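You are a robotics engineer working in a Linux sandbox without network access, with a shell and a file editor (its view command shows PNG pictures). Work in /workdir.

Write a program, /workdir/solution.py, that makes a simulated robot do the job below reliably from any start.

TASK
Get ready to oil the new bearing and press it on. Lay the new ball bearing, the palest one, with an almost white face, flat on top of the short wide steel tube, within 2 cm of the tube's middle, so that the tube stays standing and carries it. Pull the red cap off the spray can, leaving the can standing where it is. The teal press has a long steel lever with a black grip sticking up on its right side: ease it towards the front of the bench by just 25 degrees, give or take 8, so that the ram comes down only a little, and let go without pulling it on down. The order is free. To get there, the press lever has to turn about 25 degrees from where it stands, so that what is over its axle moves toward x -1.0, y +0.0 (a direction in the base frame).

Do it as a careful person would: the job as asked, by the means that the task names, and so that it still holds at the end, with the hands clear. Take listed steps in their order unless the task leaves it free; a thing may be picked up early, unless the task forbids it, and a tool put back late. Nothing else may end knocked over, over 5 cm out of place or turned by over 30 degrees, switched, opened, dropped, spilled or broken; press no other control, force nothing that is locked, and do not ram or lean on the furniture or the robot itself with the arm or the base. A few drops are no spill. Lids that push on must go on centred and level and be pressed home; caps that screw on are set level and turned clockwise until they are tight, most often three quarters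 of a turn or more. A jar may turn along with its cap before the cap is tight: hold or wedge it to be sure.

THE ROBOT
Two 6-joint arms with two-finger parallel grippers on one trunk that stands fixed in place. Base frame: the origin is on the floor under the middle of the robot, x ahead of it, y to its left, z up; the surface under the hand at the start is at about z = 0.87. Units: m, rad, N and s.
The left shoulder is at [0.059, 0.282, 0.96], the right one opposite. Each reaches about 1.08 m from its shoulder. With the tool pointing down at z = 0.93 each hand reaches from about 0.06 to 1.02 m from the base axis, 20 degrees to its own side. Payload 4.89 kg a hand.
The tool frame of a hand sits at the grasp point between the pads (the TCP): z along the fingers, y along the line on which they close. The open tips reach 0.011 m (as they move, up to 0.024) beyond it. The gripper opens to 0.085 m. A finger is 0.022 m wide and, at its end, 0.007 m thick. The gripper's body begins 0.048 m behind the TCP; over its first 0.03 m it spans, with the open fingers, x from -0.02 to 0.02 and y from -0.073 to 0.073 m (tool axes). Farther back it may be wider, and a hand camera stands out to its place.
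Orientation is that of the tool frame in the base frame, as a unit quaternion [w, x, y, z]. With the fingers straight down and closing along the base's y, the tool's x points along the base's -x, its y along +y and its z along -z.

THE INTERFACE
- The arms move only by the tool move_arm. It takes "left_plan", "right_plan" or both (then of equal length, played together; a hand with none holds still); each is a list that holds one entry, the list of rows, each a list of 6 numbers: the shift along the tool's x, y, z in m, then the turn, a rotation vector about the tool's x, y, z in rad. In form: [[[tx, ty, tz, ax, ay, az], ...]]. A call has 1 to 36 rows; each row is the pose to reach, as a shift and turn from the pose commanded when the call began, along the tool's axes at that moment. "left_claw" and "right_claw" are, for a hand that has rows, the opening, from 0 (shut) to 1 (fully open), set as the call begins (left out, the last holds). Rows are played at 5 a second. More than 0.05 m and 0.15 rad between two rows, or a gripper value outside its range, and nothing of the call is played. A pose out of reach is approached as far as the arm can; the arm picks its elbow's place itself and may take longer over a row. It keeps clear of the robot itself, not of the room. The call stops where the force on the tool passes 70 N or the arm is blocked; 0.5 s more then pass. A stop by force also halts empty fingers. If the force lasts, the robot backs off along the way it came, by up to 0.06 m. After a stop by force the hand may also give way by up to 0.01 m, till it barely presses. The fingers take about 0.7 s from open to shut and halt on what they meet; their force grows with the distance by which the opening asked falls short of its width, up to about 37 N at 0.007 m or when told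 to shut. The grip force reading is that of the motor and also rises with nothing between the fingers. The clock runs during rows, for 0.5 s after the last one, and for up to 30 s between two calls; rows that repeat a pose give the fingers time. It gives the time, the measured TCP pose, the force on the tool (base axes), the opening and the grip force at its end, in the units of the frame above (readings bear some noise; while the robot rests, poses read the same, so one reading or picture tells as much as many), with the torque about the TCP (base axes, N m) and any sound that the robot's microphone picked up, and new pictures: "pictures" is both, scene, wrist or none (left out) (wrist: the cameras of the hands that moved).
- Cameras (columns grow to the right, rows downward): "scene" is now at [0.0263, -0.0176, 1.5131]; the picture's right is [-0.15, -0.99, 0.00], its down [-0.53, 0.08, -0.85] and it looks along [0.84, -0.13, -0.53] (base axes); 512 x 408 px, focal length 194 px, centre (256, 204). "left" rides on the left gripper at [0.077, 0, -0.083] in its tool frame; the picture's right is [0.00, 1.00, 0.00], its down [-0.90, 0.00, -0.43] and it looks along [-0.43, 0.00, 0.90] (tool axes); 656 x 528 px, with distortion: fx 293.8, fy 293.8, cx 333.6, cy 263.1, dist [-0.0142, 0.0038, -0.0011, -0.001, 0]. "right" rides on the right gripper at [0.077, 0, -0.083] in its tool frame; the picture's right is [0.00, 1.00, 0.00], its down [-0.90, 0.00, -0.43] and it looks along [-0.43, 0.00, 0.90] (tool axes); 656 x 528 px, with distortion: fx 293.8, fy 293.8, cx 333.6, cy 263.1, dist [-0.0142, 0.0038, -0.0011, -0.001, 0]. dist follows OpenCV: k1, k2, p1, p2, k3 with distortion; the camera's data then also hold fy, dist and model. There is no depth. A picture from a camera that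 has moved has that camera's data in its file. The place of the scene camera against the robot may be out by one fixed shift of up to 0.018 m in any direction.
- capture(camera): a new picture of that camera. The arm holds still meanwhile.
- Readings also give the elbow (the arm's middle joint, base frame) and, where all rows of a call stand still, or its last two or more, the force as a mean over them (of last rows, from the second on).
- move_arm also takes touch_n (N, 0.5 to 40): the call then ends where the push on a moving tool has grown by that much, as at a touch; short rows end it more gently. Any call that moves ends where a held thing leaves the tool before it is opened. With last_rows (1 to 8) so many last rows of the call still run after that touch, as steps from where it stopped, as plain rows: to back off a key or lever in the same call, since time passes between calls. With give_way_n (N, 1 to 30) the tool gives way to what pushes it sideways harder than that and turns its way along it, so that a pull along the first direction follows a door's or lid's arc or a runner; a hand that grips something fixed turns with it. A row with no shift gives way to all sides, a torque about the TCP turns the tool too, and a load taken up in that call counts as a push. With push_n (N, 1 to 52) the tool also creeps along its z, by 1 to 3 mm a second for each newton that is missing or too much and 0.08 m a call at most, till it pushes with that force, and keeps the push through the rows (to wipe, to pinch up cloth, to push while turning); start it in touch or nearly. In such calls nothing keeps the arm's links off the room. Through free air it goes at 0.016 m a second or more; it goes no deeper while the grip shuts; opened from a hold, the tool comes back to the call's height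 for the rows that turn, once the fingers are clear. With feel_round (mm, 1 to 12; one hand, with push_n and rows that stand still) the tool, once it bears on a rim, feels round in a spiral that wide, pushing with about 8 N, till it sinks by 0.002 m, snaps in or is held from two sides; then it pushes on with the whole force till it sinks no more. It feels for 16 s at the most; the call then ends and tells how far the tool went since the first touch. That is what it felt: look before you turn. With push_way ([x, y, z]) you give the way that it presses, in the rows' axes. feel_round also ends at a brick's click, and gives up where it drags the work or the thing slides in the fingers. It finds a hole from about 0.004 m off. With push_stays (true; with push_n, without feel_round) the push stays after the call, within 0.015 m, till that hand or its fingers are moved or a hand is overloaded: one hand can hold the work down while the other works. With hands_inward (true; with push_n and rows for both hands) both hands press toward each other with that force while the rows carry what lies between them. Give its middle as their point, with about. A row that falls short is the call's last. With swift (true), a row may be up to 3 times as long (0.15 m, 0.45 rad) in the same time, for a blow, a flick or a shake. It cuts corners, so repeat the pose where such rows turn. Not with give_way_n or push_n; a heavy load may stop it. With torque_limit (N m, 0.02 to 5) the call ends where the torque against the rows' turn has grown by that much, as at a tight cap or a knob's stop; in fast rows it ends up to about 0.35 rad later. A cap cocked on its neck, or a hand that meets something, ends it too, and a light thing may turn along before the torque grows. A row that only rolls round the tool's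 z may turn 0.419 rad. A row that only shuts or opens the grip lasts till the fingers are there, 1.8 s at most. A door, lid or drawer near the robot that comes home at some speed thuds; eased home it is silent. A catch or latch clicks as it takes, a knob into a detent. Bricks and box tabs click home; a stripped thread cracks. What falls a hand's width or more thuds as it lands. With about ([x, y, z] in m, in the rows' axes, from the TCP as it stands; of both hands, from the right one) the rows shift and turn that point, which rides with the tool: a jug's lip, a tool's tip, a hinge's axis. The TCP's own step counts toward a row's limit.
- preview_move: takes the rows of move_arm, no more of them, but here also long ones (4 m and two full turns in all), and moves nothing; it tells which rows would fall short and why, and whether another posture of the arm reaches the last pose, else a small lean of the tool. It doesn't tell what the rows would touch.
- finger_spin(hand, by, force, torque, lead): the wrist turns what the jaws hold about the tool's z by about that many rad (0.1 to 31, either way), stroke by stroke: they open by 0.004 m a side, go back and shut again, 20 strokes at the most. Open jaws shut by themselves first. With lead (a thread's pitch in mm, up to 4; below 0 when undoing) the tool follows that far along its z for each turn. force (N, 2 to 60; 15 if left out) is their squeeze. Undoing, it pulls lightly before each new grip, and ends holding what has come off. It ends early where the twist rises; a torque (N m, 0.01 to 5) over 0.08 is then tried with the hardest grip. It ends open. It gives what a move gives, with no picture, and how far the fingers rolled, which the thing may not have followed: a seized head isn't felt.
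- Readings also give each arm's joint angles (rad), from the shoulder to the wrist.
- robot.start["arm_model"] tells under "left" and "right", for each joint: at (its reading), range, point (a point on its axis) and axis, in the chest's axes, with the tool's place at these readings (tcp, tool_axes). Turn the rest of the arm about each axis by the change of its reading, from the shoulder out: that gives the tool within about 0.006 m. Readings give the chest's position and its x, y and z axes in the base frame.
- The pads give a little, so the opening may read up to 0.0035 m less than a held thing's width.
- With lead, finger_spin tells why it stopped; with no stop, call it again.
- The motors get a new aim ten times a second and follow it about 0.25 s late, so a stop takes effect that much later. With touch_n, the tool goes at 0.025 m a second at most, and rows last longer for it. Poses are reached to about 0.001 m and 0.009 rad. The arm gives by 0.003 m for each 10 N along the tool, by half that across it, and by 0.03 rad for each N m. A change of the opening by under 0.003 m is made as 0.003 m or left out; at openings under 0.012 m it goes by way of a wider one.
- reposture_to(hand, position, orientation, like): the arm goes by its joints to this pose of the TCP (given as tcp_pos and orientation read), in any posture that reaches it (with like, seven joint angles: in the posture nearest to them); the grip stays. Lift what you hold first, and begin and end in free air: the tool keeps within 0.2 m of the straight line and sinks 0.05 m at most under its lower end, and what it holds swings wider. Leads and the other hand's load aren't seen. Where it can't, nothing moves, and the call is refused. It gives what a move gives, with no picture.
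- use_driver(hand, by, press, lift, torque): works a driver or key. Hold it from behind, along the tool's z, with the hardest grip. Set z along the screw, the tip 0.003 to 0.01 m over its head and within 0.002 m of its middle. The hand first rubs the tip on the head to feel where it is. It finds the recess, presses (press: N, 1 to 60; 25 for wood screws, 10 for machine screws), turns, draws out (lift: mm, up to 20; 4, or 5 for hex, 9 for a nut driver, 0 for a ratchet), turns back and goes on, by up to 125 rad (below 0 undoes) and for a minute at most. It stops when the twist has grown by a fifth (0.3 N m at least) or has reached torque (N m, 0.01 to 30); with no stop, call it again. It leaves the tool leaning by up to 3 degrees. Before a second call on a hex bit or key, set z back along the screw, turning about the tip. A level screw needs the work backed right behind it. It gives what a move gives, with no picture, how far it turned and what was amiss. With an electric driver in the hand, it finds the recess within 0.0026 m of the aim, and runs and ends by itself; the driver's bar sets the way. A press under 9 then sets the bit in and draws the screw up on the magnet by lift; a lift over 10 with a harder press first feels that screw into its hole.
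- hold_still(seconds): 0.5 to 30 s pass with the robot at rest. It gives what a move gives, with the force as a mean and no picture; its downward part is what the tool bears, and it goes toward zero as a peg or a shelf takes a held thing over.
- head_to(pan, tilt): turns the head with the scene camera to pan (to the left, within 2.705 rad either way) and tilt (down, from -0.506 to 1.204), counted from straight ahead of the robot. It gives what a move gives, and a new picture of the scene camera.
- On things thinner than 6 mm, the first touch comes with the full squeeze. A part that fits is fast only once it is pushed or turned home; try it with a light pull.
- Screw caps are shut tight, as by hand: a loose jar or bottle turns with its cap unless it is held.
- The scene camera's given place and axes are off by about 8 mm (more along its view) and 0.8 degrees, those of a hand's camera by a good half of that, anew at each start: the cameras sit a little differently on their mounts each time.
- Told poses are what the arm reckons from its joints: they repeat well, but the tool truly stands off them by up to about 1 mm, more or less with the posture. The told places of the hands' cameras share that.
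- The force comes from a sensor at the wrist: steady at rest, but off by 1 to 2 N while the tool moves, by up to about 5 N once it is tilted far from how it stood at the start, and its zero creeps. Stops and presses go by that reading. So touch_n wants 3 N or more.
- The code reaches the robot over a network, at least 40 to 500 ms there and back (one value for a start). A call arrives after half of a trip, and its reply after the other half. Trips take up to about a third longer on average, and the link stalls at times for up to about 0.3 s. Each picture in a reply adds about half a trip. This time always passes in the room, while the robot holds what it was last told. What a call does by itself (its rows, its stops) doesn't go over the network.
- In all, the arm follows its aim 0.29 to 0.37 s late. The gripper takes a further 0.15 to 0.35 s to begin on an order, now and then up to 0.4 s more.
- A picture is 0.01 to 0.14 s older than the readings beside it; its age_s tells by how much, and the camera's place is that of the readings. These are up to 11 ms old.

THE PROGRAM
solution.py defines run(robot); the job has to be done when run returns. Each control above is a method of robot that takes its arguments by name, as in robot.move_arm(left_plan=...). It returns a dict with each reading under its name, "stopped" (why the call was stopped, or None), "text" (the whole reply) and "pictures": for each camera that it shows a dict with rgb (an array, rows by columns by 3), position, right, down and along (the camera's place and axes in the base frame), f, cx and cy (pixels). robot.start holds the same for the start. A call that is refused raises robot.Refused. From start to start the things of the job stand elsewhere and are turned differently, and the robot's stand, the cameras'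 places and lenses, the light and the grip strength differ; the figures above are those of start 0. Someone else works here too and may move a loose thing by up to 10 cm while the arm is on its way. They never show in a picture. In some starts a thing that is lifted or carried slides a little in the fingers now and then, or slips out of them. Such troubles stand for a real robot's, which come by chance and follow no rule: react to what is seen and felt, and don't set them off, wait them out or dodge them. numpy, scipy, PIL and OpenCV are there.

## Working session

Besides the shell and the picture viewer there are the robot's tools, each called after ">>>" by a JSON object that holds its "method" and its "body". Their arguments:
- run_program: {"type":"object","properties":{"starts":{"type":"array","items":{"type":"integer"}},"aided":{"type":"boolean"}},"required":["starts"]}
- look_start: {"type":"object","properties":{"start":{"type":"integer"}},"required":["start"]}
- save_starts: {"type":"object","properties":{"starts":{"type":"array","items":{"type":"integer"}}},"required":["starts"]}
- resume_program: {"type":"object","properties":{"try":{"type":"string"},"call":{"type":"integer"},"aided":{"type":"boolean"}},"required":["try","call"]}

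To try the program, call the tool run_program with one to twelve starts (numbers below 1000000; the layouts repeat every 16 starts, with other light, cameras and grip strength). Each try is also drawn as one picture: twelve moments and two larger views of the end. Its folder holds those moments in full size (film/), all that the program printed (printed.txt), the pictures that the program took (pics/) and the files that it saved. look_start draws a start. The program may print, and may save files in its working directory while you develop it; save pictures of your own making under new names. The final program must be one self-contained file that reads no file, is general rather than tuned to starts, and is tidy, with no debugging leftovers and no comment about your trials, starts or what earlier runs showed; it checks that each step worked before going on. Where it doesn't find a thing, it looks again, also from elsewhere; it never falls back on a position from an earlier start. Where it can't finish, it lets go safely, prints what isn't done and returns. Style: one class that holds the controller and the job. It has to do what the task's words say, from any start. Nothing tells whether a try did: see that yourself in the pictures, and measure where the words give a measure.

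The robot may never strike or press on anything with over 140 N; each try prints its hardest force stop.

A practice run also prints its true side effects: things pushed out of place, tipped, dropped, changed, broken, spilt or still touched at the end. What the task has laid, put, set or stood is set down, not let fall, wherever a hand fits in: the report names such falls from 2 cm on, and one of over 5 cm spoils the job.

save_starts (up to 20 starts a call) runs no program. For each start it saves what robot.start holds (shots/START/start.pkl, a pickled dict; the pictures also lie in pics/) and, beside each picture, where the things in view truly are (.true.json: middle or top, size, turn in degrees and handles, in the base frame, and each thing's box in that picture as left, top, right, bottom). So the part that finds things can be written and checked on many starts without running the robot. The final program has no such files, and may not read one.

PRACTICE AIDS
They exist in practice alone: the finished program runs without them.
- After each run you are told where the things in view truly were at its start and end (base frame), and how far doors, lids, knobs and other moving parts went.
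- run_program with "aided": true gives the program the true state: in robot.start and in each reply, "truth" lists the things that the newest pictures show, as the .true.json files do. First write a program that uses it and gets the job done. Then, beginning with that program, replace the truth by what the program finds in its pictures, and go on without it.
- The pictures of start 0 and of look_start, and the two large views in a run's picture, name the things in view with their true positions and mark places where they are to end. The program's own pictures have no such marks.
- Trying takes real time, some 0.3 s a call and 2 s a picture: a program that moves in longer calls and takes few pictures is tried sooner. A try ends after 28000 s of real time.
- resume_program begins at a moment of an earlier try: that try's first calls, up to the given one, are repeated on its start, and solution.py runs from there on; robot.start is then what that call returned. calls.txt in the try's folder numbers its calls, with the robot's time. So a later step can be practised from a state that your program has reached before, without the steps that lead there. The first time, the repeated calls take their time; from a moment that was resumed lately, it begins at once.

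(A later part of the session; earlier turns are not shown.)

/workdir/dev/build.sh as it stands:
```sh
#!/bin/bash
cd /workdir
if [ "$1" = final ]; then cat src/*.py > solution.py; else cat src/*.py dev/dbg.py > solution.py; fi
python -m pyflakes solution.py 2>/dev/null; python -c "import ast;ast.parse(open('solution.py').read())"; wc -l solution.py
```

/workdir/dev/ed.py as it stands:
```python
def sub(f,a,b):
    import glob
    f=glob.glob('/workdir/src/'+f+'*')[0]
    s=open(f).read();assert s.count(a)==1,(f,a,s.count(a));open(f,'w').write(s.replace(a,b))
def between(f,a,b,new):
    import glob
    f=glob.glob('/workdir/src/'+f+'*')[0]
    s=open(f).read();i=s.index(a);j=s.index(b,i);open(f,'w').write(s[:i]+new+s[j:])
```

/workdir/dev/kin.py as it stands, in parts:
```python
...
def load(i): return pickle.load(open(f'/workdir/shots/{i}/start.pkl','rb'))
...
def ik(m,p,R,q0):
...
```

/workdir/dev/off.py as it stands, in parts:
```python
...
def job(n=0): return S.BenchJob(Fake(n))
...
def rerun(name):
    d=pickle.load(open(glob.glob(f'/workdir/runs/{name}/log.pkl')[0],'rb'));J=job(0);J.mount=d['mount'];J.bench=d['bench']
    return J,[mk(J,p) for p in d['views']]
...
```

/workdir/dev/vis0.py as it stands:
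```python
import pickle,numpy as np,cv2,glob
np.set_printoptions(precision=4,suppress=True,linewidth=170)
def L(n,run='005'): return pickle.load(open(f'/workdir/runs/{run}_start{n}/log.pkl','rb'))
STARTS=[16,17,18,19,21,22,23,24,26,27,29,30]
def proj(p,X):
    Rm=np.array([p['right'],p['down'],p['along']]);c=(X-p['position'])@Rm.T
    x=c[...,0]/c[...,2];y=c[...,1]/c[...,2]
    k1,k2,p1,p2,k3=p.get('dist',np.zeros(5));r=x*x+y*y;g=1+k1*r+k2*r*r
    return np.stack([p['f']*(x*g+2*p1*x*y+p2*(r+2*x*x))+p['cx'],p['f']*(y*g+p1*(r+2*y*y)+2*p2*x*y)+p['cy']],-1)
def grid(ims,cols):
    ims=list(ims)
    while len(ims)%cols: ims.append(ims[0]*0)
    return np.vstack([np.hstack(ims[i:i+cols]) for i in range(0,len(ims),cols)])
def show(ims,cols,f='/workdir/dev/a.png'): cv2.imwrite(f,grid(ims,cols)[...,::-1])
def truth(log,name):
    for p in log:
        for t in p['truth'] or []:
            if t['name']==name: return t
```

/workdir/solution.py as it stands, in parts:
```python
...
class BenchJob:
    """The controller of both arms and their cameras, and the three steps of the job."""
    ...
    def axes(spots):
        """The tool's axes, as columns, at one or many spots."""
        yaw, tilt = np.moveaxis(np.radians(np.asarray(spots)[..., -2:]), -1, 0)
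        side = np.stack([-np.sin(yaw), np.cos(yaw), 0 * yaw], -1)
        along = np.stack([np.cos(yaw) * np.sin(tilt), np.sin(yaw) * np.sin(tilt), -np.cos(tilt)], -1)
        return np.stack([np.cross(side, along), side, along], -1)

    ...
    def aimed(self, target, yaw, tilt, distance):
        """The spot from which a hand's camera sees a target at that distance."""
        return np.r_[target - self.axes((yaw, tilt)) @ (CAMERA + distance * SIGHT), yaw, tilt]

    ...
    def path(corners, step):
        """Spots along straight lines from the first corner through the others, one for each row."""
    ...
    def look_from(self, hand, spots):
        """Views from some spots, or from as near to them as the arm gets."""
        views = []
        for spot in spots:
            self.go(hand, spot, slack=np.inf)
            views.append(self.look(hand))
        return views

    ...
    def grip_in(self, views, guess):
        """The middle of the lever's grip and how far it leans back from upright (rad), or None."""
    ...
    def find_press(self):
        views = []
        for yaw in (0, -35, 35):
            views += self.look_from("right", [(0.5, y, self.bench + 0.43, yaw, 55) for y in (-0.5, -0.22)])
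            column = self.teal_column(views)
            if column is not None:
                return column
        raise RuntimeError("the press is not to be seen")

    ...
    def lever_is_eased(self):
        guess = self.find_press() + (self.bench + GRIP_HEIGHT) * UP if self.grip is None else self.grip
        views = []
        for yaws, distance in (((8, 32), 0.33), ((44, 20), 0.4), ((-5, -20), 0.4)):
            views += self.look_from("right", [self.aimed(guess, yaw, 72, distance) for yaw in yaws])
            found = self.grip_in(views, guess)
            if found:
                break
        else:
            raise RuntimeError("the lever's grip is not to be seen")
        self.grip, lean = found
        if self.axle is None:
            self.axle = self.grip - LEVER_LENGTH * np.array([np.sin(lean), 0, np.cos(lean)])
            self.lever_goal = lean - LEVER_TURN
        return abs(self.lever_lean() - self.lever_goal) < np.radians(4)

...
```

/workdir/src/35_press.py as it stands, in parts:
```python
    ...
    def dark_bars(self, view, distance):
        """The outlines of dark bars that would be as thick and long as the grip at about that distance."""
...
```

View /workdir/dev/a.png

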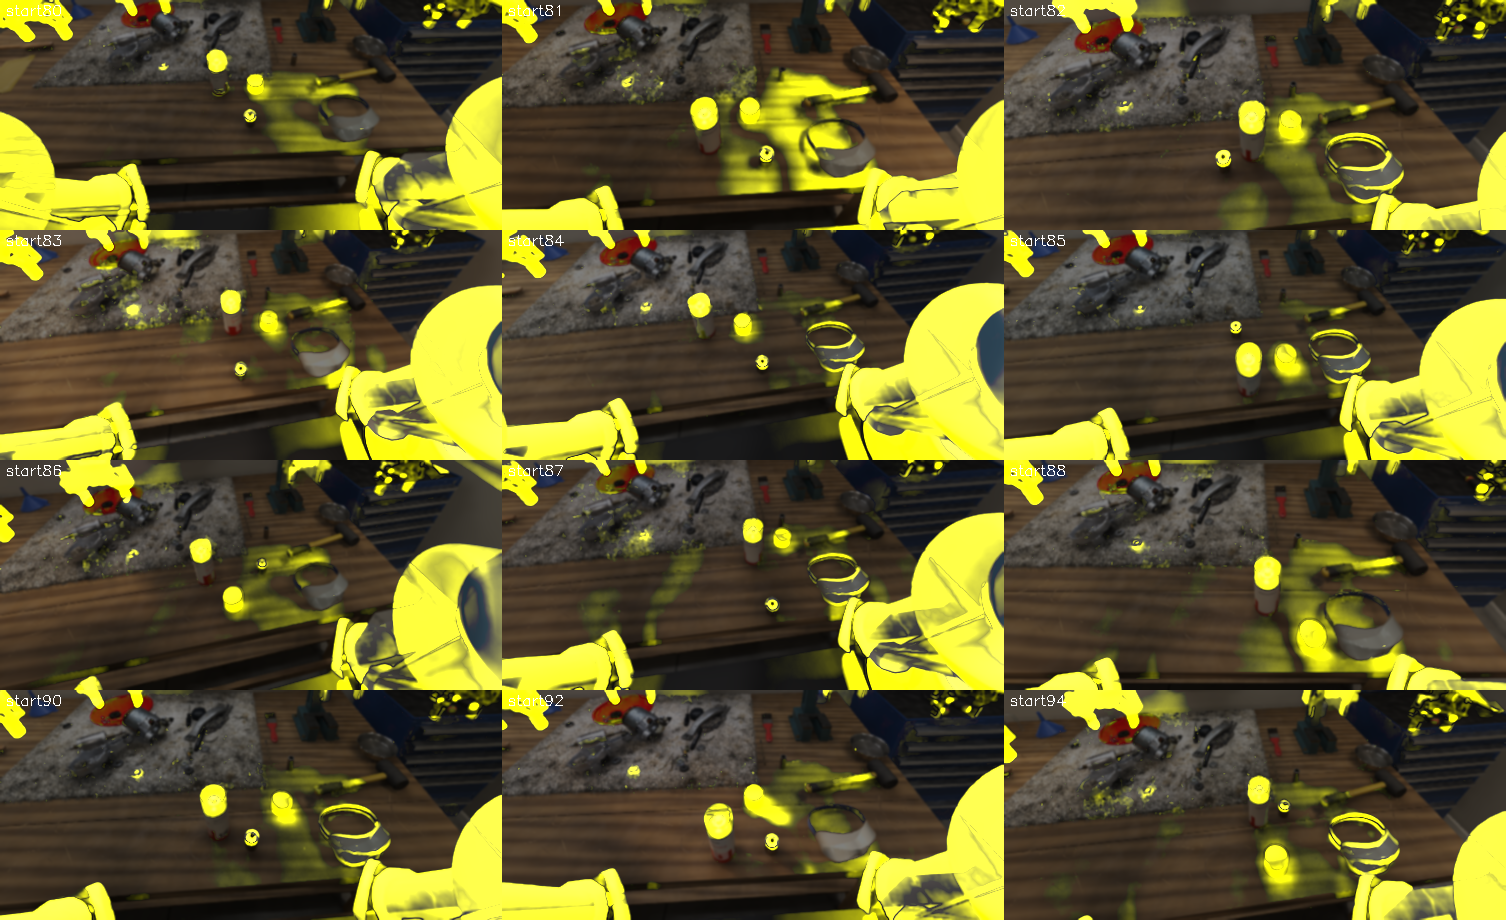

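```bash
cd /workdir && python - <<'E'
import sys; sys.path.insert(0,'dev')
from ed import *
sub('50','''        for yaw in (0, -35, 35):
            views += self.look_from("right", [(0.5, y, self.bench + 0.43, yaw, 55) for y in (-0.5, -0.22)])''',
'''        for yaw in (-8, -35, 20):
            views += self.look_from("right", [(0.52, y, self.bench + 0.43, yaw, 55) for y in (-0.42, -0.14)])''')
sub('50','(((8, 32), 0.33), ((44, 20), 0.4), ((-5, -20), 0.4))','(((0, -24), 0.33), ((-36, -12), 0.38), ((6, -18), 0.27))')
E
cat > dev/x3.py <<'E'

def _eased(self, _old=BenchJob.lever_is_eased):
    try: return _old(self)
    finally:
        if self.grip is not None:
            _bi.print('EXTRA', file=_LOG)
            for yaws, d in (((-36, -12), 0.38), ((6, -18), 0.27)):
                self.grip_in(self.look_from("right", [self.aimed(self.grip, y, 72, d) for y in yaws]), self.grip)
BenchJob.lever_is_eased = _eased
BenchJob.cap_is_off = BenchJob.bearing_is_laid = lambda self: True
E
dev/build.sh && cat dev/x3.py >> solution.py && cat > dev/w6.py <<'E'
import sys
sys.path.insert(0,'dev')
from off import *
import kin
J=job(0)
def q(hand,spot):
    m=kin.load(0)['arm_model'][hand]
    r=kin.ik(m,np.array(spot[:3],float),J.axes(spot),[0,0.2,0,1.2,1.6,1.571,0])
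    return None if r is None else np.degrees(r).round()
for yaw in (-8,-35,20):
    for y in (-.42,-.14): print('press',yaw,y,q('right',(0.52,y,1.3,yaw,55)))
for g in ([0.96,-0.428,1.5],[0.803,-0.477,1.522]):
    for yaw,d in ((0,.33),(-24,.33),(-36,.38),(-12,.38),(6,.27),(-18,.27)):
        print(g,yaw,d,J.aimed(np.array(g),yaw,72,d)[:3],q('right',J.aimed(np.array(g),yaw,72,d)))
E
python dev/w6.py
```

```text
990 solution.py
press -8 -0.42 [-24. -31.   0. 116. 139.  77. -10.]
press -8 -0.14 [ 30. -10.   0. 102. 140. 120.  24.]
press -35 -0.42 [ -4. -23.   0. 112. 139. 115.  19.]
press -35 -0.14 [ 37.  -1.   0.  89. 112. 141.  61.]
press 20 -0.42 [-42. -32.   0. 113. 115.  44. -48.]
press 20 -0.14 [ 15. -18.   0. 109. 146.  86.  -3.]
[0.96, -0.428, 1.5] 0 0.33 [ 0.7328 -0.428   1.5403] [-19.   3.   0.  67. 141.  72.  -6.]
[0.96, -0.428, 1.5] -24 0.33 [ 0.7524 -0.3356  1.5403] [  5.  13.   0.  54. 137. 118.  10.]
[0.96, -0.428, 1.5] -36 0.38 [ 0.7358 -0.2651  1.5392] [ 17.  21.   0.  44. 126. 139.  22.]
[0.96, -0.428, 1.5] -12 0.38 [ 0.6889 -0.3704  1.5392] [ -5.  -1.   0.  71. 142.  96.   2.]
[0.96, -0.428, 1.5] 6 0.27 [ 0.7937 -0.4455  1.5416] [-21.  12.   0.  55. 138.  64.  -9.]
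[0.96, -0.428, 1.5] -18 0.27 [ 0.801  -0.3763  1.5416] [ -2.  17.   0.  49. 138. 105.   5.]
[0.803, -0.477, 1.522] 0 0.33 [ 0.5758 -0.477   1.5623] [-39. -18.   0.  80. 130.  54. -14.]
[0.803, -0.477, 1.522] -24 0.33 [ 0.5954 -0.3846  1.5623] [ -1.  -9.   0.  74. 136. 112.   8.]
[0.803, -0.477, 1.522] -36 0.38 [ 0.5788 -0.3141  1.5612] [ 17.  -2.   0.  67. 127. 139.  22.]
[0.803, -0.477, 1.522] -12 0.38 [ 0.5319 -0.4194  1.5612] [-21. -22.   0.  84. 133.  81.  -3.]
[0.803, -0.477, 1.522] 6 0.27 [ 0.6367 -0.4945  1.5636] [-38.  -8.   0.  73. 131.  49. -16.]
[0.803, -0.477, 1.522] -18 0.27 [ 0.644  -0.4253  1.5636] [-11.  -6.   0.  72. 138.  97.   2.]
```

>>> {"method": "run_program", "body": {"starts": [0,1,2,14,30,22,19,21]}}

```text
start 0: the program ran to its end; ended at 81 s after 49 calls; force stops 0; side effects: none; picture: runs/013_start0/film.png
truly, at the start (base frame, m): new bearing middle [0.637, 0.37, 0.882], turned -120.0 degrees; wide drift tube middle [0.367, 0.001, 0.89], turned 18.0 degrees; penetrating oil can middle [0.512, 0.111, 0.951], turned 146.0 degrees; press lever middle [0.925, -0.428, 1.402], turned to 0.0 degrees (shut 0.0, open 190.0); lid middle [0.512, 0.111, 1.023], turned 146.0 degrees; press ram middle [0.83, -0.37, 1.325], slid to 0.0 (shut 0.0, open 0.112); narrow drift tube middle [0.63, -0.2, 0.9], turned -90.0 degrees; safety goggles middle [0.371, -0.324, 0.907], turned -78.0 degrees; long bolt middle [0.658, 0.244, 0.884], turned 131.0 degrees; grub screw middle [0.635, 0.211, 0.879], turned 131.0 degrees; inner ring middle [0.637, 0.37, 0.882], turned to 0.0 degrees (shut 0.0, open 360.0); pulley screw middle [0.664, 0.201, 0.885], turned -90.0 degrees; long bolt middle [0.665, 0.233, 0.882], turned 13.0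 degrees; rubber foot middle [0.635, 0.179, 0.882], turned -90.0 degrees; belt pulley middle [0.664, 0.201, 0.884], turned -90.0 degrees; long bolt middle [0.685, 0.249, 0.884], turned -3.0 degrees
truly, at the end (base frame, m): new bearing middle [0.637, 0.37, 0.882], turned -120.0 degrees; wide drift tube middle [0.367, 0.001, 0.89], turned 18.0 degrees; penetrating oil can middle [0.512, 0.111, 0.951], turned 146.0 degrees; press lever middle [0.865, -0.428, 1.41], turned to 24.3 degrees (shut 0.0, open 190.0); rubber mallet middle [0.54, -0.42, 0.899], turned -82.0 degrees; safety goggles middle [0.371, -0.324, 0.907], turned -78.0 degrees; wave spring washer middle [0.67, 0.532, 0.89], turned -49.0 degrees; inner ring middle [0.637, 0.37, 0.882], turned to 0.0 degrees (shut 0.0, open 360.0); motor end shield middle [0.701, 0.502, 0.916], turned -49.0 degrees; inner ring middle [0.688, 0.457, 0.882], turned to 0.0 degrees (shut 0.0, open 360.0); old bearing middle [0.688, 0.457, 0.882], turned -70.0 degrees; steel parts dish middle [0.7, -0.57, 0.891], turned -90.0 degrees; lid middle [0.512, 0.111, 1.023], turned 146.0 degrees; press ram middle [0.83, -0.37, 1.311], slid to 0.014 (shut 0.0, open 0.112)
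truly, parts that move: press lever turns from 0 (shut) to 190 (open) degrees: 0 at the start, 0 to 24.3 on the way, 24.3 at the end; press ram slides from 0 (shut) to 112 (open) mm: 0 at the start, 0 to 14 on the way, 14 at the end; inner ring turns from 0 (shut) to 360 (open) degrees: 0 at the start, 0 to 0 on the way, 0 at the end; inner ring turns from 0 (shut) to 360 (open) degrees: 0 at the start, 0 to 0 on the way, 0 at the end; inner ring turns from 0 (shut) to 360 (open) degrees: 0 at the start, 0 to 0 on the way, 0 at the end
All three steps are done.

start 1: the program ran to its end; ended at 78 s after 48 calls; force stops 0; side effects: none; picture: runs/013_start1/film.png
truly, at the start (base frame, m): new bearing middle [0.587, 0.42, 0.882], turned -120.0 degrees; wide drift tube middle [0.292, -0.06, 0.89], turned -175.0 degrees; penetrating oil can middle [0.348, 0.095, 0.951], turned 58.0 degrees; press lever middle [0.875, -0.378, 1.402], turned to 0.0 degrees (shut 0.0, open 190.0); press ram middle [0.78, -0.32, 1.325], slid to 0.0 (shut 0.0, open 0.112); lid middle [0.348, 0.095, 1.023], turned 58.0 degrees; pulley screw middle [0.614, 0.251, 0.885], turned -90.0 degrees; long bolt middle [0.608, 0.294, 0.884], turned 131.0 degrees; rubber foot middle [0.585, 0.229, 0.882], turned -90.0 degrees; belt pulley middle [0.614, 0.251, 0.884], turned -90.0 degrees; long bolt middle [0.615, 0.283, 0.882], turned 13.0 degrees; narrow drift tube middle [0.58, -0.15, 0.9], turned -90.0 degrees; long bolt middle [0.616, 0.274, 0.88], turned 147.0 degrees; long bolt middle [0.635, 0.299, 0.884], turned -3.0 degrees; short screw middle [0.631, 0.264, 0.881], turned 75.0 degrees; short driver bit middle [0.647, 0.242, 0.886], turned 61.0 degrees
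truly, at the end (base frame, m): new bearing middle [0.587, 0.42, 0.882], turned -120.0 degrees; wide drift tube middle [0.292, -0.06, 0.89], turned -175.0 degrees; penetrating oil can middle [0.348, 0.095, 0.951], turned 58.0 degrees; press lever middle [0.816, -0.378, 1.41], turned to 24.2 degrees (shut 0.0, open 190.0); rubber mallet middle [0.49, -0.37, 0.899], turned -82.0 degrees; inner ring middle [0.587, 0.42, 0.882], turned to 0.0 degrees (shut 0.0, open 360.0); wave spring washer middle [0.62, 0.581, 0.89], turned -49.0 degrees; motor end shield middle [0.651, 0.552, 0.916], turned -49.0 degrees; inner ring middle [0.638, 0.507, 0.882], turned to 0.0 degrees (shut 0.0, open 360.0); old bearing middle [0.638, 0.507, 0.882], turned -70.0 degrees; steel parts dish middle [0.65, -0.52, 0.891], turned -90.0 degrees; safety goggles middle [0.32, -0.27, 0.907], turned -80.0 degrees; press ram middle [0.78, -0.32, 1.311], slid to 0.0139 (shut 0.0, open 0.112); long bolt middle [0.608, 0.294, 0.884], turned 131.0 degrees; long bolt middle [0.635, 0.299, 0.884], turned -3.0 degrees; long bolt middle [0.615, 0.283, 0.882], turned 13.0 degrees
truly, parts that move: press lever turns from 0 (shut) to 190 (open) degrees: 0 at the start, 0 to 24.2 on the way, 24.2 at the end; press ram slides from 0 (shut) to 112 (open) mm: 0 at the start, 0 to 13.9 on the way, 13.9 at the end; inner ring turns from 0 (shut) to 360 (open) degrees: 0 at the start, 0 to 0 on the way, 0 at the end; inner ring turns from 0 (shut) to 360 (open) degrees: 0 at the start, 0 to 0 on the way, 0 at the end; inner ring turns from 0 (shut) to 360 (open) degrees: 0 at the start, 0 to 0 on the way, 0 at the end
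All three steps are done.

start 2: the program ran to its end; ended at 87 s after 48 calls; force stops 0; side effects: none; picture: runs/013_start2/film.png
truly, at the start (base frame, m): new bearing middle [0.587, 0.37, 0.882], turned -120.0 degrees; wide drift tube middle [0.357, 0.034, 0.89], turned -10.0 degrees; penetrating oil can middle [0.393, -0.043, 0.951], turned 66.0 degrees; press lever middle [0.875, -0.428, 1.402], turned to 0.0 degrees (shut 0.0, open 190.0); press ram middle [0.78, -0.37, 1.325], slid to 0.0 (shut 0.0, open 0.112); lid middle [0.393, -0.043, 1.023], turned 66.0 degrees; narrow drift tube middle [0.58, -0.2, 0.9], turned -90.0 degrees; long bolt middle [0.608, 0.244, 0.884], turned 131.0 degrees; pulley screw middle [0.614, 0.201, 0.885], turned -90.0 degrees; grub screw middle [0.585, 0.211, 0.879], turned 131.0 degrees; long bolt middle [0.615, 0.233, 0.882], turned 13.0 degrees; inner ring middle [0.587, 0.37, 0.882], turned to 0.0 degrees (shut 0.0, open 360.0); long bolt middle [0.635, 0.249, 0.884], turned -3.0 degrees; belt pulley middle [0.614, 0.201, 0.884], turned -90.0 degrees; rubber foot middle [0.585, 0.179, 0.882], turned -90.0 degrees; long bolt middle [0.616, 0.224, 0.88], turned 147.0 degrees
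truly, at the end (base frame, m): new bearing middle [0.587, 0.37, 0.882], turned -120.0 degrees; wide drift tube middle [0.357, 0.034, 0.89], turned -10.0 degrees; penetrating oil can middle [0.393, -0.043, 0.951], turned 66.0 degrees; press lever middle [0.816, -0.428, 1.41], turned to 24.2 degrees (shut 0.0, open 190.0); rubber mallet middle [0.49, -0.42, 0.899], turned -82.0 degrees; wave spring washer middle [0.62, 0.531, 0.89], turned -49.0 degrees; safety goggles middle [0.32, -0.32, 0.907], turned -80.0 degrees; motor end shield middle [0.651, 0.502, 0.916], turned -49.0 degrees; inner ring middle [0.587, 0.37, 0.882], turned to 0.0 degrees (shut 0.0, open 360.0); press ram middle [0.78, -0.37, 1.311], slid to 0.0139 (shut 0.0, open 0.112); inner ring middle [0.638, 0.457, 0.882], turned to 0.0 degrees (shut 0.0, open 360.0); old bearing middle [0.638, 0.457, 0.882], turned -70.0 degrees; steel parts dish middle [0.65, -0.57, 0.891], turned -90.0 degrees
truly, parts that move: press lever turns from 0 (shut) to 190 (open) degrees: 0 at the start, 0 to 24.2 on the way, 24.2 at the end; press ram slides from 0 (shut) to 112 (open) mm: 0 at the start, 0 to 13.9 on the way, 13.9 at the end; inner ring turns from 0 (shut) to 360 (open) degrees: 0 at the start, 0 to 0 on the way, 0 at the end; inner ring turns from 0 (shut) to 360 (open) degrees: 0 at the start, 0 to 0 on the way, 0 at the end; inner ring turns from 0 (shut) to 360 (open) degrees: 0 at the start, 0 to 0 on the way, 0 at the end
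All three steps are done.

start 14: the program ran to its end; ended at 75 s after 48 calls; force stops 0; side effects: none; picture: runs/013_start14/film.png
truly, at the start (base frame, m): new bearing middle [0.587, 0.32, 0.882], turned -120.0 degrees; wide drift tube middle [0.447, -0.169, 0.89], turned -75.0 degrees; penetrating oil can middle [0.435, -0.082, 0.951], turned 46.0 degrees; press lever middle [0.875, -0.478, 1.402], turned to 0.0 degrees (shut 0.0, open 190.0); lid middle [0.435, -0.082, 1.023], turned 46.0 degrees; narrow drift tube middle [0.58, -0.25, 0.9], turned -90.0 degrees; inner ring middle [0.587, 0.32, 0.882], turned to 0.0 degrees (shut 0.0, open 360.0); long bolt middle [0.608, 0.194, 0.884], turned 131.0 degrees; long bolt middle [0.635, 0.199, 0.884], turned -3.0 degrees; long bolt middle [0.615, 0.183, 0.882], turned 13.0 degrees; grub screw middle [0.585, 0.161, 0.879], turned 131.0 degrees; pulley screw middle [0.614, 0.151, 0.885], turned -90.0 degrees; long bolt middle [0.616, 0.174, 0.88], turned 147.0 degrees; belt pulley middle [0.614, 0.151, 0.884], turned -90.0 degrees; rubber foot middle [0.585, 0.129, 0.882], turned -90.0 degrees; short screw middle [0.631, 0.164, 0.881], turned 75.0 degrees
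truly, at the end (base frame, m): new bearing middle [0.587, 0.32, 0.882], turned -120.0 degrees; wide drift tube middle [0.447, -0.169, 0.89], turned -75.0 degrees; penetrating oil can middle [0.435, -0.082, 0.951], turned 46.0 degrees; press lever middle [0.815, -0.478, 1.41], turned to 24.4 degrees (shut 0.0, open 190.0); rubber mallet middle [0.49, -0.47, 0.899], turned -82.0 degrees; safety goggles middle [0.32, -0.37, 0.907], turned -80.0 degrees; press ram middle [0.78, -0.42, 1.311], slid to 0.014 (shut 0.0, open 0.112); wave spring washer middle [0.62, 0.481, 0.89], turned -49.0 degrees; motor end shield middle [0.651, 0.452, 0.916], turned -49.0 degrees; inner ring middle [0.638, 0.407, 0.882], turned to 0.0 degrees (shut 0.0, open 360.0); old bearing middle [0.638, 0.407, 0.882], turned -70.0 degrees; inner ring middle [0.587, 0.32, 0.882], turned to 0.0 degrees (shut 0.0, open 360.0); steel parts dish middle [0.65, -0.62, 0.891], turned -90.0 degrees; narrow drift tube middle [0.58, -0.25, 0.9], turned -90.0 degrees
truly, parts that move: press lever turns from 0 (shut) to 190 (open) degrees: 0 at the start, 0 to 24.4 on the way, 24.4 at the end; inner ring turns from 0 (shut) to 360 (open) degrees: 0 at the start, 0 to 0 on the way, 0 at the end; inner ring turns from 0 (shut) to 360 (open) degrees: 0 at the start, 0 to 0 on the way, 0 at the end; inner ring turns from 0 (shut) to 360 (open) degrees: 0 at the start, 0 to 0 on the way, 0 at the end; press ram slides from 0 (shut) to 112 (open) mm: 0 at the start, 0 to 14 on the way, 14 at the end
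All three steps are done.

start 30: the program ran to its end; ended at 75 s after 48 calls; force stops 0; side effects: none; picture: runs/013_start30/film.png
truly, at the start (base frame, m): new bearing middle [0.587, 0.32, 0.882], turned -120.0 degrees; wide drift tube middle [0.447, -0.169, 0.89], turned -75.0 degrees; penetrating oil can middle [0.435, -0.082, 0.951], turned 46.0 degrees; press lever middle [0.875, -0.478, 1.402], turned to 0.0 degrees (shut 0.0, open 190.0); lid middle [0.435, -0.082, 1.023], turned 46.0 degrees; narrow drift tube middle [0.58, -0.25, 0.9], turned -90.0 degrees; inner ring middle [0.587, 0.32, 0.882], turned to 0.0 degrees (shut 0.0, open 360.0); long bolt middle [0.608, 0.194, 0.884], turned 131.0 degrees; long bolt middle [0.635, 0.199, 0.884], turned -3.0 degrees; long bolt middle [0.615, 0.183, 0.882], turned 13.0 degrees; grub screw middle [0.585, 0.161, 0.879], turned 131.0 degrees; pulley screw middle [0.614, 0.151, 0.885], turned -90.0 degrees; long bolt middle [0.616, 0.174, 0.88], turned 147.0 degrees; belt pulley middle [0.614, 0.151, 0.884], turned -90.0 degrees; rubber foot middle [0.585, 0.129, 0.882], turned -90.0 degrees; short screw middle [0.631, 0.164, 0.881], turned 75.0 degrees
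truly, at the end (base frame, m): new bearing middle [0.587, 0.32, 0.882], turned -120.0 degrees; wide drift tube middle [0.447, -0.169, 0.89], turned -75.0 degrees; penetrating oil can middle [0.435, -0.082, 0.951], turned 46.0 degrees; press lever middle [0.815, -0.478, 1.41], turned to 24.2 degrees (shut 0.0, open 190.0); rubber mallet middle [0.49, -0.47, 0.899], turned -82.0 degrees; safety goggles middle [0.32, -0.37, 0.907], turned -80.0 degrees; wave spring washer middle [0.62, 0.481, 0.89], turned -49.0 degrees; press ram middle [0.78, -0.42, 1.311], slid to 0.014 (shut 0.0, open 0.112); motor end shield middle [0.651, 0.452, 0.916], turned -49.0 degrees; inner ring middle [0.638, 0.407, 0.882], turned to 0.0 degrees (shut 0.0, open 360.0); old bearing middle [0.638, 0.407, 0.882], turned -70.0 degrees; inner ring middle [0.587, 0.32, 0.882], turned to 0.0 degrees (shut 0.0, open 360.0); steel parts dish middle [0.65, -0.62, 0.891], turned -90.0 degrees; narrow drift tube middle [0.58, -0.25, 0.9], turned -90.0 degrees
truly, parts that move: press lever turns from 0 (shut) to 190 (open) degrees: 0 at the start, 0 to 24.2 on the way, 24.2 at the end; inner ring turns from 0 (shut) to 360 (open) degrees: 0 at the start, 0 to 0 on the way, 0 at the end; inner ring turns from 0 (shut) to 360 (open) degrees: 0 at the start, 0 to 0 on the way, 0 at the end; inner ring turns from 0 (shut) to 360 (open) degrees: 0 at the start, 0 to 0 on the way, 0 at the end; press ram slides from 0 (shut) to 112 (open) mm: 0 at the start, 0 to 14 on the way, 14 at the end
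All three steps are done.

start 22: the program ran to its end; ended at 83 s after 48 calls; force stops 0; side effects: none; picture: runs/013_start22/film.png
truly, at the start (base frame, m): new bearing middle [0.637, 0.37, 0.882], turned -120.0 degrees; wide drift tube middle [0.468, -0.143, 0.89], turned -27.0 degrees; penetrating oil can middle [0.475, 0.064, 0.951], turned -29.0 degrees; press lever middle [0.925, -0.428, 1.402], turned to 0.0 degrees (shut 0.0, open 190.0); lid middle [0.475, 0.064, 1.023], turned -29.0 degrees; press ram middle [0.83, -0.37, 1.325], slid to 0.0 (shut 0.0, open 0.112); narrow drift tube middle [0.63, -0.2, 0.9], turned -90.0 degrees; safety goggles middle [0.371, -0.324, 0.907], turned -78.0 degrees; long bolt middle [0.658, 0.244, 0.884], turned 131.0 degrees; grub screw middle [0.635, 0.211, 0.879], turned 131.0 degrees; inner ring middle [0.637, 0.37, 0.882], turned to 0.0 degrees (shut 0.0, open 360.0); pulley screw middle [0.664, 0.201, 0.885], turned -90.0 degrees; long bolt middle [0.665, 0.233, 0.882], turned 13.0 degrees; rubber foot middle [0.635, 0.179, 0.882], turned -90.0 degrees; belt pulley middle [0.664, 0.201, 0.884], turned -90.0 degrees; long bolt middle [0.685, 0.249, 0.884], turned -3.0 degrees
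truly, at the end (base frame, m): new bearing middle [0.637, 0.37, 0.882], turned -120.0 degrees; wide drift tube middle [0.468, -0.143, 0.89], turned -27.0 degrees; penetrating oil can middle [0.475, 0.064, 0.951], turned -29.0 degrees; press lever middle [0.866, -0.428, 1.41], turned to 24.1 degrees (shut 0.0, open 190.0); rubber mallet middle [0.54, -0.42, 0.899], turned -82.0 degrees; safety goggles middle [0.371, -0.324, 0.907], turned -78.0 degrees; wave spring washer middle [0.67, 0.532, 0.89], turned -49.0 degrees; inner ring middle [0.637, 0.37, 0.882], turned to 0.0 degrees (shut 0.0, open 360.0); motor end shield middle [0.701, 0.502, 0.916], turned -49.0 degrees; inner ring middle [0.688, 0.457, 0.882], turned to 0.0 degrees (shut 0.0, open 360.0); old bearing middle [0.688, 0.457, 0.882], turned -70.0 degrees; steel parts dish middle [0.7, -0.57, 0.891], turned -90.0 degrees; press ram middle [0.83, -0.37, 1.311], slid to 0.0139 (shut 0.0, open 0.112)
truly, parts that move: press lever turns from 0 (shut) to 190 (open) degrees: 0 at the start, 0 to 24.1 on the way, 24.1 at the end; press ram slides from 0 (shut) to 112 (open) mm: 0 at the start, 0 to 13.9 on the way, 13.9 at the end; inner ring turns from 0 (shut) to 360 (open) degrees: 0 at the start, 0 to 0 on the way, 0 at the end; inner ring turns from 0 (shut) to 360 (open) degrees: 0 at the start, 0 to 0 on the way, 0 at the end; inner ring turns from 0 (shut) to 360 (open) degrees: 0 at the start, 0 to 0 on the way, 0 at the end
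All three steps are done.

start 19: the program ran to its end; ended at 75 s after 48 calls; force stops 0; side effects: none; picture: runs/013_start19/film.png
truly, at the start (base frame, m): new bearing middle [0.587, 0.42, 0.882], turned -120.0 degrees; wide drift tube middle [0.28, -0.008, 0.89], turned 141.0 degrees; penetrating oil can middle [0.448, 0.006, 0.951], turned -50.0 degrees; press lever middle [0.875, -0.378, 1.402], turned to 0.0 degrees (shut 0.0, open 190.0); press ram middle [0.78, -0.32, 1.325], slid to 0.0 (shut 0.0, open 0.112); lid middle [0.448, 0.006, 1.023], turned -50.0 degrees; pulley screw middle [0.614, 0.251, 0.885], turned -90.0 degrees; long bolt middle [0.608, 0.294, 0.884], turned 131.0 degrees; rubber foot middle [0.585, 0.229, 0.882], turned -90.0 degrees; narrow drift tube middle [0.58, -0.15, 0.9], turned -90.0 degrees; belt pulley middle [0.614, 0.251, 0.884], turned -90.0 degrees; long bolt middle [0.615, 0.283, 0.882], turned 13.0 degrees; long bolt middle [0.616, 0.274, 0.88], turned 147.0 degrees; long bolt middle [0.635, 0.299, 0.884], turned -3.0 degrees; short screw middle [0.631, 0.264, 0.881], turned 75.0 degrees; short driver bit middle [0.647, 0.242, 0.886], turned 61.0 degrees
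truly, at the end (base frame, m): new bearing middle [0.587, 0.42, 0.882], turned -120.0 degrees; wide drift tube middle [0.28, -0.008, 0.89], turned 141.0 degrees; penetrating oil can middle [0.448, 0.006, 0.951], turned -50.0 degrees; press lever middle [0.816, -0.378, 1.41], turned to 24.1 degrees (shut 0.0, open 190.0); rubber mallet middle [0.49, -0.37, 0.899], turned -82.0 degrees; inner ring middle [0.587, 0.42, 0.882], turned to 0.0 degrees (shut 0.0, open 360.0); wave spring washer middle [0.62, 0.581, 0.89], turned -49.0 degrees; motor end shield middle [0.651, 0.552, 0.916], turned -49.0 degrees; inner ring middle [0.638, 0.507, 0.882], turned to 0.0 degrees (shut 0.0, open 360.0); old bearing middle [0.638, 0.507, 0.882], turned -70.0 degrees; steel parts dish middle [0.65, -0.52, 0.891], turned -90.0 degrees; safety goggles middle [0.32, -0.27, 0.907], turned -80.0 degrees; press ram middle [0.78, -0.32, 1.311], slid to 0.0139 (shut 0.0, open 0.112); long bolt middle [0.608, 0.294, 0.884], turned 131.0 degrees; long bolt middle [0.635, 0.299, 0.884], turned -3.0 degrees; long bolt middle [0.615, 0.283, 0.882], turned 13.0 degrees
truly, parts that move: press lever turns from 0 (shut) to 190 (open) degrees: 0 at the start, 0 to 24.1 on the way, 24.1 at the end; press ram slides from 0 (shut) to 112 (open) mm: 0 at the start, 0 to 13.9 on the way, 13.9 at the end; inner ring turns from 0 (shut) to 360 (open) degrees: 0 at the start, 0 to 0 on the way, 0 at the end; inner ring turns from 0 (shut) to 360 (open) degrees: 0 at the start, 0 to 0 on the way, 0 at the end; inner ring turns from 0 (shut) to 360 (open) degrees: 0 at the start, 0 to 0 on the way, 0 at the end
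All three steps are done.

start 21: the program ran to its end; ended at 88 s after 49 calls; force stops 0; side effects: none; picture: runs/013_start21/film.png
truly, at the start (base frame, m): new bearing middle [0.587, 0.37, 0.882], turned -120.0 degrees; wide drift tube middle [0.438, 0.0, 0.89], turned -163.0 degrees; penetrating oil can middle [0.268, -0.03, 0.951], turned 178.0 degrees; press lever middle [0.875, -0.428, 1.402], turned to 0.0 degrees (shut 0.0, open 190.0); press ram middle [0.78, -0.37, 1.325], slid to 0.0 (shut 0.0, open 0.112); narrow drift tube middle [0.58, -0.2, 0.9], turned -90.0 degrees; long bolt middle [0.608, 0.244, 0.884], turned 131.0 degrees; pulley screw middle [0.614, 0.201, 0.885], turned -90.0 degrees; grub screw middle [0.585, 0.211, 0.879], turned 131.0 degrees; long bolt middle [0.615, 0.233, 0.882], turned 13.0 degrees; inner ring middle [0.587, 0.37, 0.882], turned to 0.0 degrees (shut 0.0, open 360.0); long bolt middle [0.635, 0.249, 0.884], turned -3.0 degrees; belt pulley middle [0.614, 0.201, 0.884], turned -90.0 degrees; rubber foot middle [0.585, 0.179, 0.882], turned -90.0 degrees; long bolt middle [0.616, 0.224, 0.88], turned 147.0 degrees; short screw middle [0.631, 0.214, 0.881], turned 75.0 degrees
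truly, at the end (base frame, m): new bearing middle [0.587, 0.37, 0.882], turned -120.0 degrees; wide drift tube middle [0.438, 0.0, 0.89], turned -163.0 degrees; penetrating oil can middle [0.268, -0.03, 0.951], turned 178.0 degrees; press lever middle [0.815, -0.428, 1.41], turned to 24.3 degrees (shut 0.0, open 190.0); rubber mallet middle [0.49, -0.42, 0.899], turned -82.0 degrees; wave spring washer middle [0.62, 0.531, 0.89], turned -49.0 degrees; safety goggles middle [0.32, -0.32, 0.907], turned -80.0 degrees; motor end shield middle [0.651, 0.502, 0.916], turned -49.0 degrees; inner ring middle [0.587, 0.37, 0.882], turned to 0.0 degrees (shut 0.0, open 360.0); press ram middle [0.78, -0.37, 1.311], slid to 0.014 (shut 0.0, open 0.112); inner ring middle [0.638, 0.457, 0.882], turned to 0.0 degrees (shut 0.0, open 360.0); old bearing middle [0.638, 0.457, 0.882], turned -70.0 degrees; steel parts dish middle [0.65, -0.57, 0.891], turned -90.0 degrees
truly, parts that move: press lever turns from 0 (shut) to 190 (open) degrees: 0 at the start, 0 to 24.3 on the way, 24.3 at the end; press ram slides from 0 (shut) to 112 (open) mm: 0 at the start, 0 to 14 on the way, 14 at the end; inner ring turns from 0 (shut) to 360 (open) degrees: 0 at the start, 0 to 0 on the way, 0 at the end; inner ring turns from 0 (shut) to 360 (open) degrees: 0 at the start, 0 to 0 on the way, 0 at the end; inner ring turns from 0 (shut) to 360 (open) degrees: 0 at the start, 0 to 0 on the way, 0 at the end
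All three steps are done.
```

```bash
cd /workdir && for d in runs/013*; do echo $d; grep -E 'teal|grip_in' $d/log.txt | sed -E 's/^[0-9.]+ //; s/\[\[(view[0-9]+ ?)+\] \[[^]]*\]\]//' | tr -d '\n' | sed 's/grip_in  ->//g; s/  */ /g'; echo; done; cat > dev/w7.py <<'E'
import sys
sys.path.insert(0,'dev')
from off import *
ims=[]
for name in ['013_start0','013_start2','013_start30','013_start21']:
    J,V=rerun(name)
    for n in (9,10,11,12,17):
        v=V[n]; im=v.rgb.clip(0,255).astype(np.uint8).copy()
        if n>9:
            for b in J.dark_bars(v,0.33): cv2.polylines(im,[b.astype(np.int32)],True,(0,255,0),2)
        ims.append(cv2.resize(im,None,fx=.5,fy=.5,interpolation=cv2.INTER_AREA))
cv2.imwrite('dev/a.png',np.vstack([np.hstack(ims[i:i+5]) for i in range(0,len(ims),5)])[...,::-1])
E
python dev/w7.py
```

```text
runs/013_start0
teal_column [[view8 view9]] -> [ 0.96 -0.37 0. ] [[ 0.9631 -0.4275 1.5077] 0.3327] [[ 0.9625 -0.4275 1.5073] 0.3388] [[ 0.9622 -0.4277 1.5066] 0.3296] [[ 0.8584 -0.4276 1.518 ] -0.0883] [[ 0.857 -0.4272 1.5182] -0.0851] [[ 0.8572 -0.4274 1.5168] -0.0979]
runs/013_start1
teal_column [[view8 view9]] -> [ 0.89 -0.32 0. ] [[ 0.9121 -0.3774 1.5071] 0.3387] [[ 0.9119 -0.3771 1.5067] 0.3376] None [[ 0.8077 -0.3775 1.5172] -0.0864] [[ 0.807 -0.3773 1.5173] -0.0778] [[ 0.8073 -0.3776 1.5171] -0.0922]
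runs/013_start14
teal_column [[view8 view9]] -> [ 0.91 -0.42 0. ] [[ 0.9124 -0.478 1.5051] 0.3336] [[ 0.9125 -0.4781 1.5066] 0.3366] [[ 0.9123 -0.4777 1.5048] 0.3265] [[ 0.8078 -0.4782 1.5168] -0.0941] [[ 0.8075 -0.4783 1.5166] -0.0819] [[ 0.8074 -0.478 1.5166] -0.0899]
runs/013_start19
teal_column [[view8 view9]] -> [ 0.9 -0.32 0. ] [[ 0.9122 -0.3778 1.5079] 0.3399] [[ 0.912 -0.3779 1.5077] 0.3378] None [[ 0.8072 -0.378 1.5178] -0.0771] [[ 0.8084 -0.3784 1.5178] -0.0725] [[ 0.8075 -0.3782 1.5173] -0.0916]
runs/013_start2
teal_column [[view8 view9]] -> [ 0.9 -0.37 0. ] [[ 0.9121 -0.4274 1.5078] 0.3324] [[ 0.9118 -0.4272 1.5079] 0.3350] [[ 0.9122 -0.4272 1.5071] 0.3290] [[ 0.8066 -0.4271 1.5181] -0.0856] [[ 0.8068 -0.4272 1.5178] -0.0799] [[ 0.8073 -0.4273 1.5175] -0.0731]
runs/013_start21
teal_column [[view8 view9]] -> [ 0.91 -0.37 0. ] [[ 0.9149 -0.4288 1.5065] 0.3381] [[ 0.9133 -0.4285 1.506 ] 0.3375] [[ 0.9139 -0.4285 1.5059] 0.3328] [[ 0.8085 -0.4285 1.5169] -0.0893] [[ 0.8085 -0.4285 1.5164] -0.0815] [[ 0.8082 -0.4284 1.516 ] -0.0976]
runs/013_start22
teal_column [[view8 view9]] -> [ 0.96 -0.37 0. ] [[ 0.9616 -0.4285 1.5062] 0.3308] [[ 0.9617 -0.4286 1.5055] 0.3402] None [[ 0.8576 -0.4287 1.517 ] -0.0834] [[ 0.8579 -0.4288 1.5169] -0.0811] [[ 0.8583 -0.4288 1.5163] -0.1010]
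runs/013_start30
teal_column [[view8 view9]] -> [ 0.91 -0.42 0. ] [[ 0.9114 -0.4777 1.5087] 0.3366] [[ 0.9119 -0.478 1.5094] 0.3448] [[ 0.9115 -0.4778 1.5085] 0.3330] [[ 0.8048 -0.4772 1.5186] -0.0808] [[ 0.8063 -0.4779 1.5188] -0.0807] [[ 0.8059 -0.4776 1.5183] -0.0838]
```

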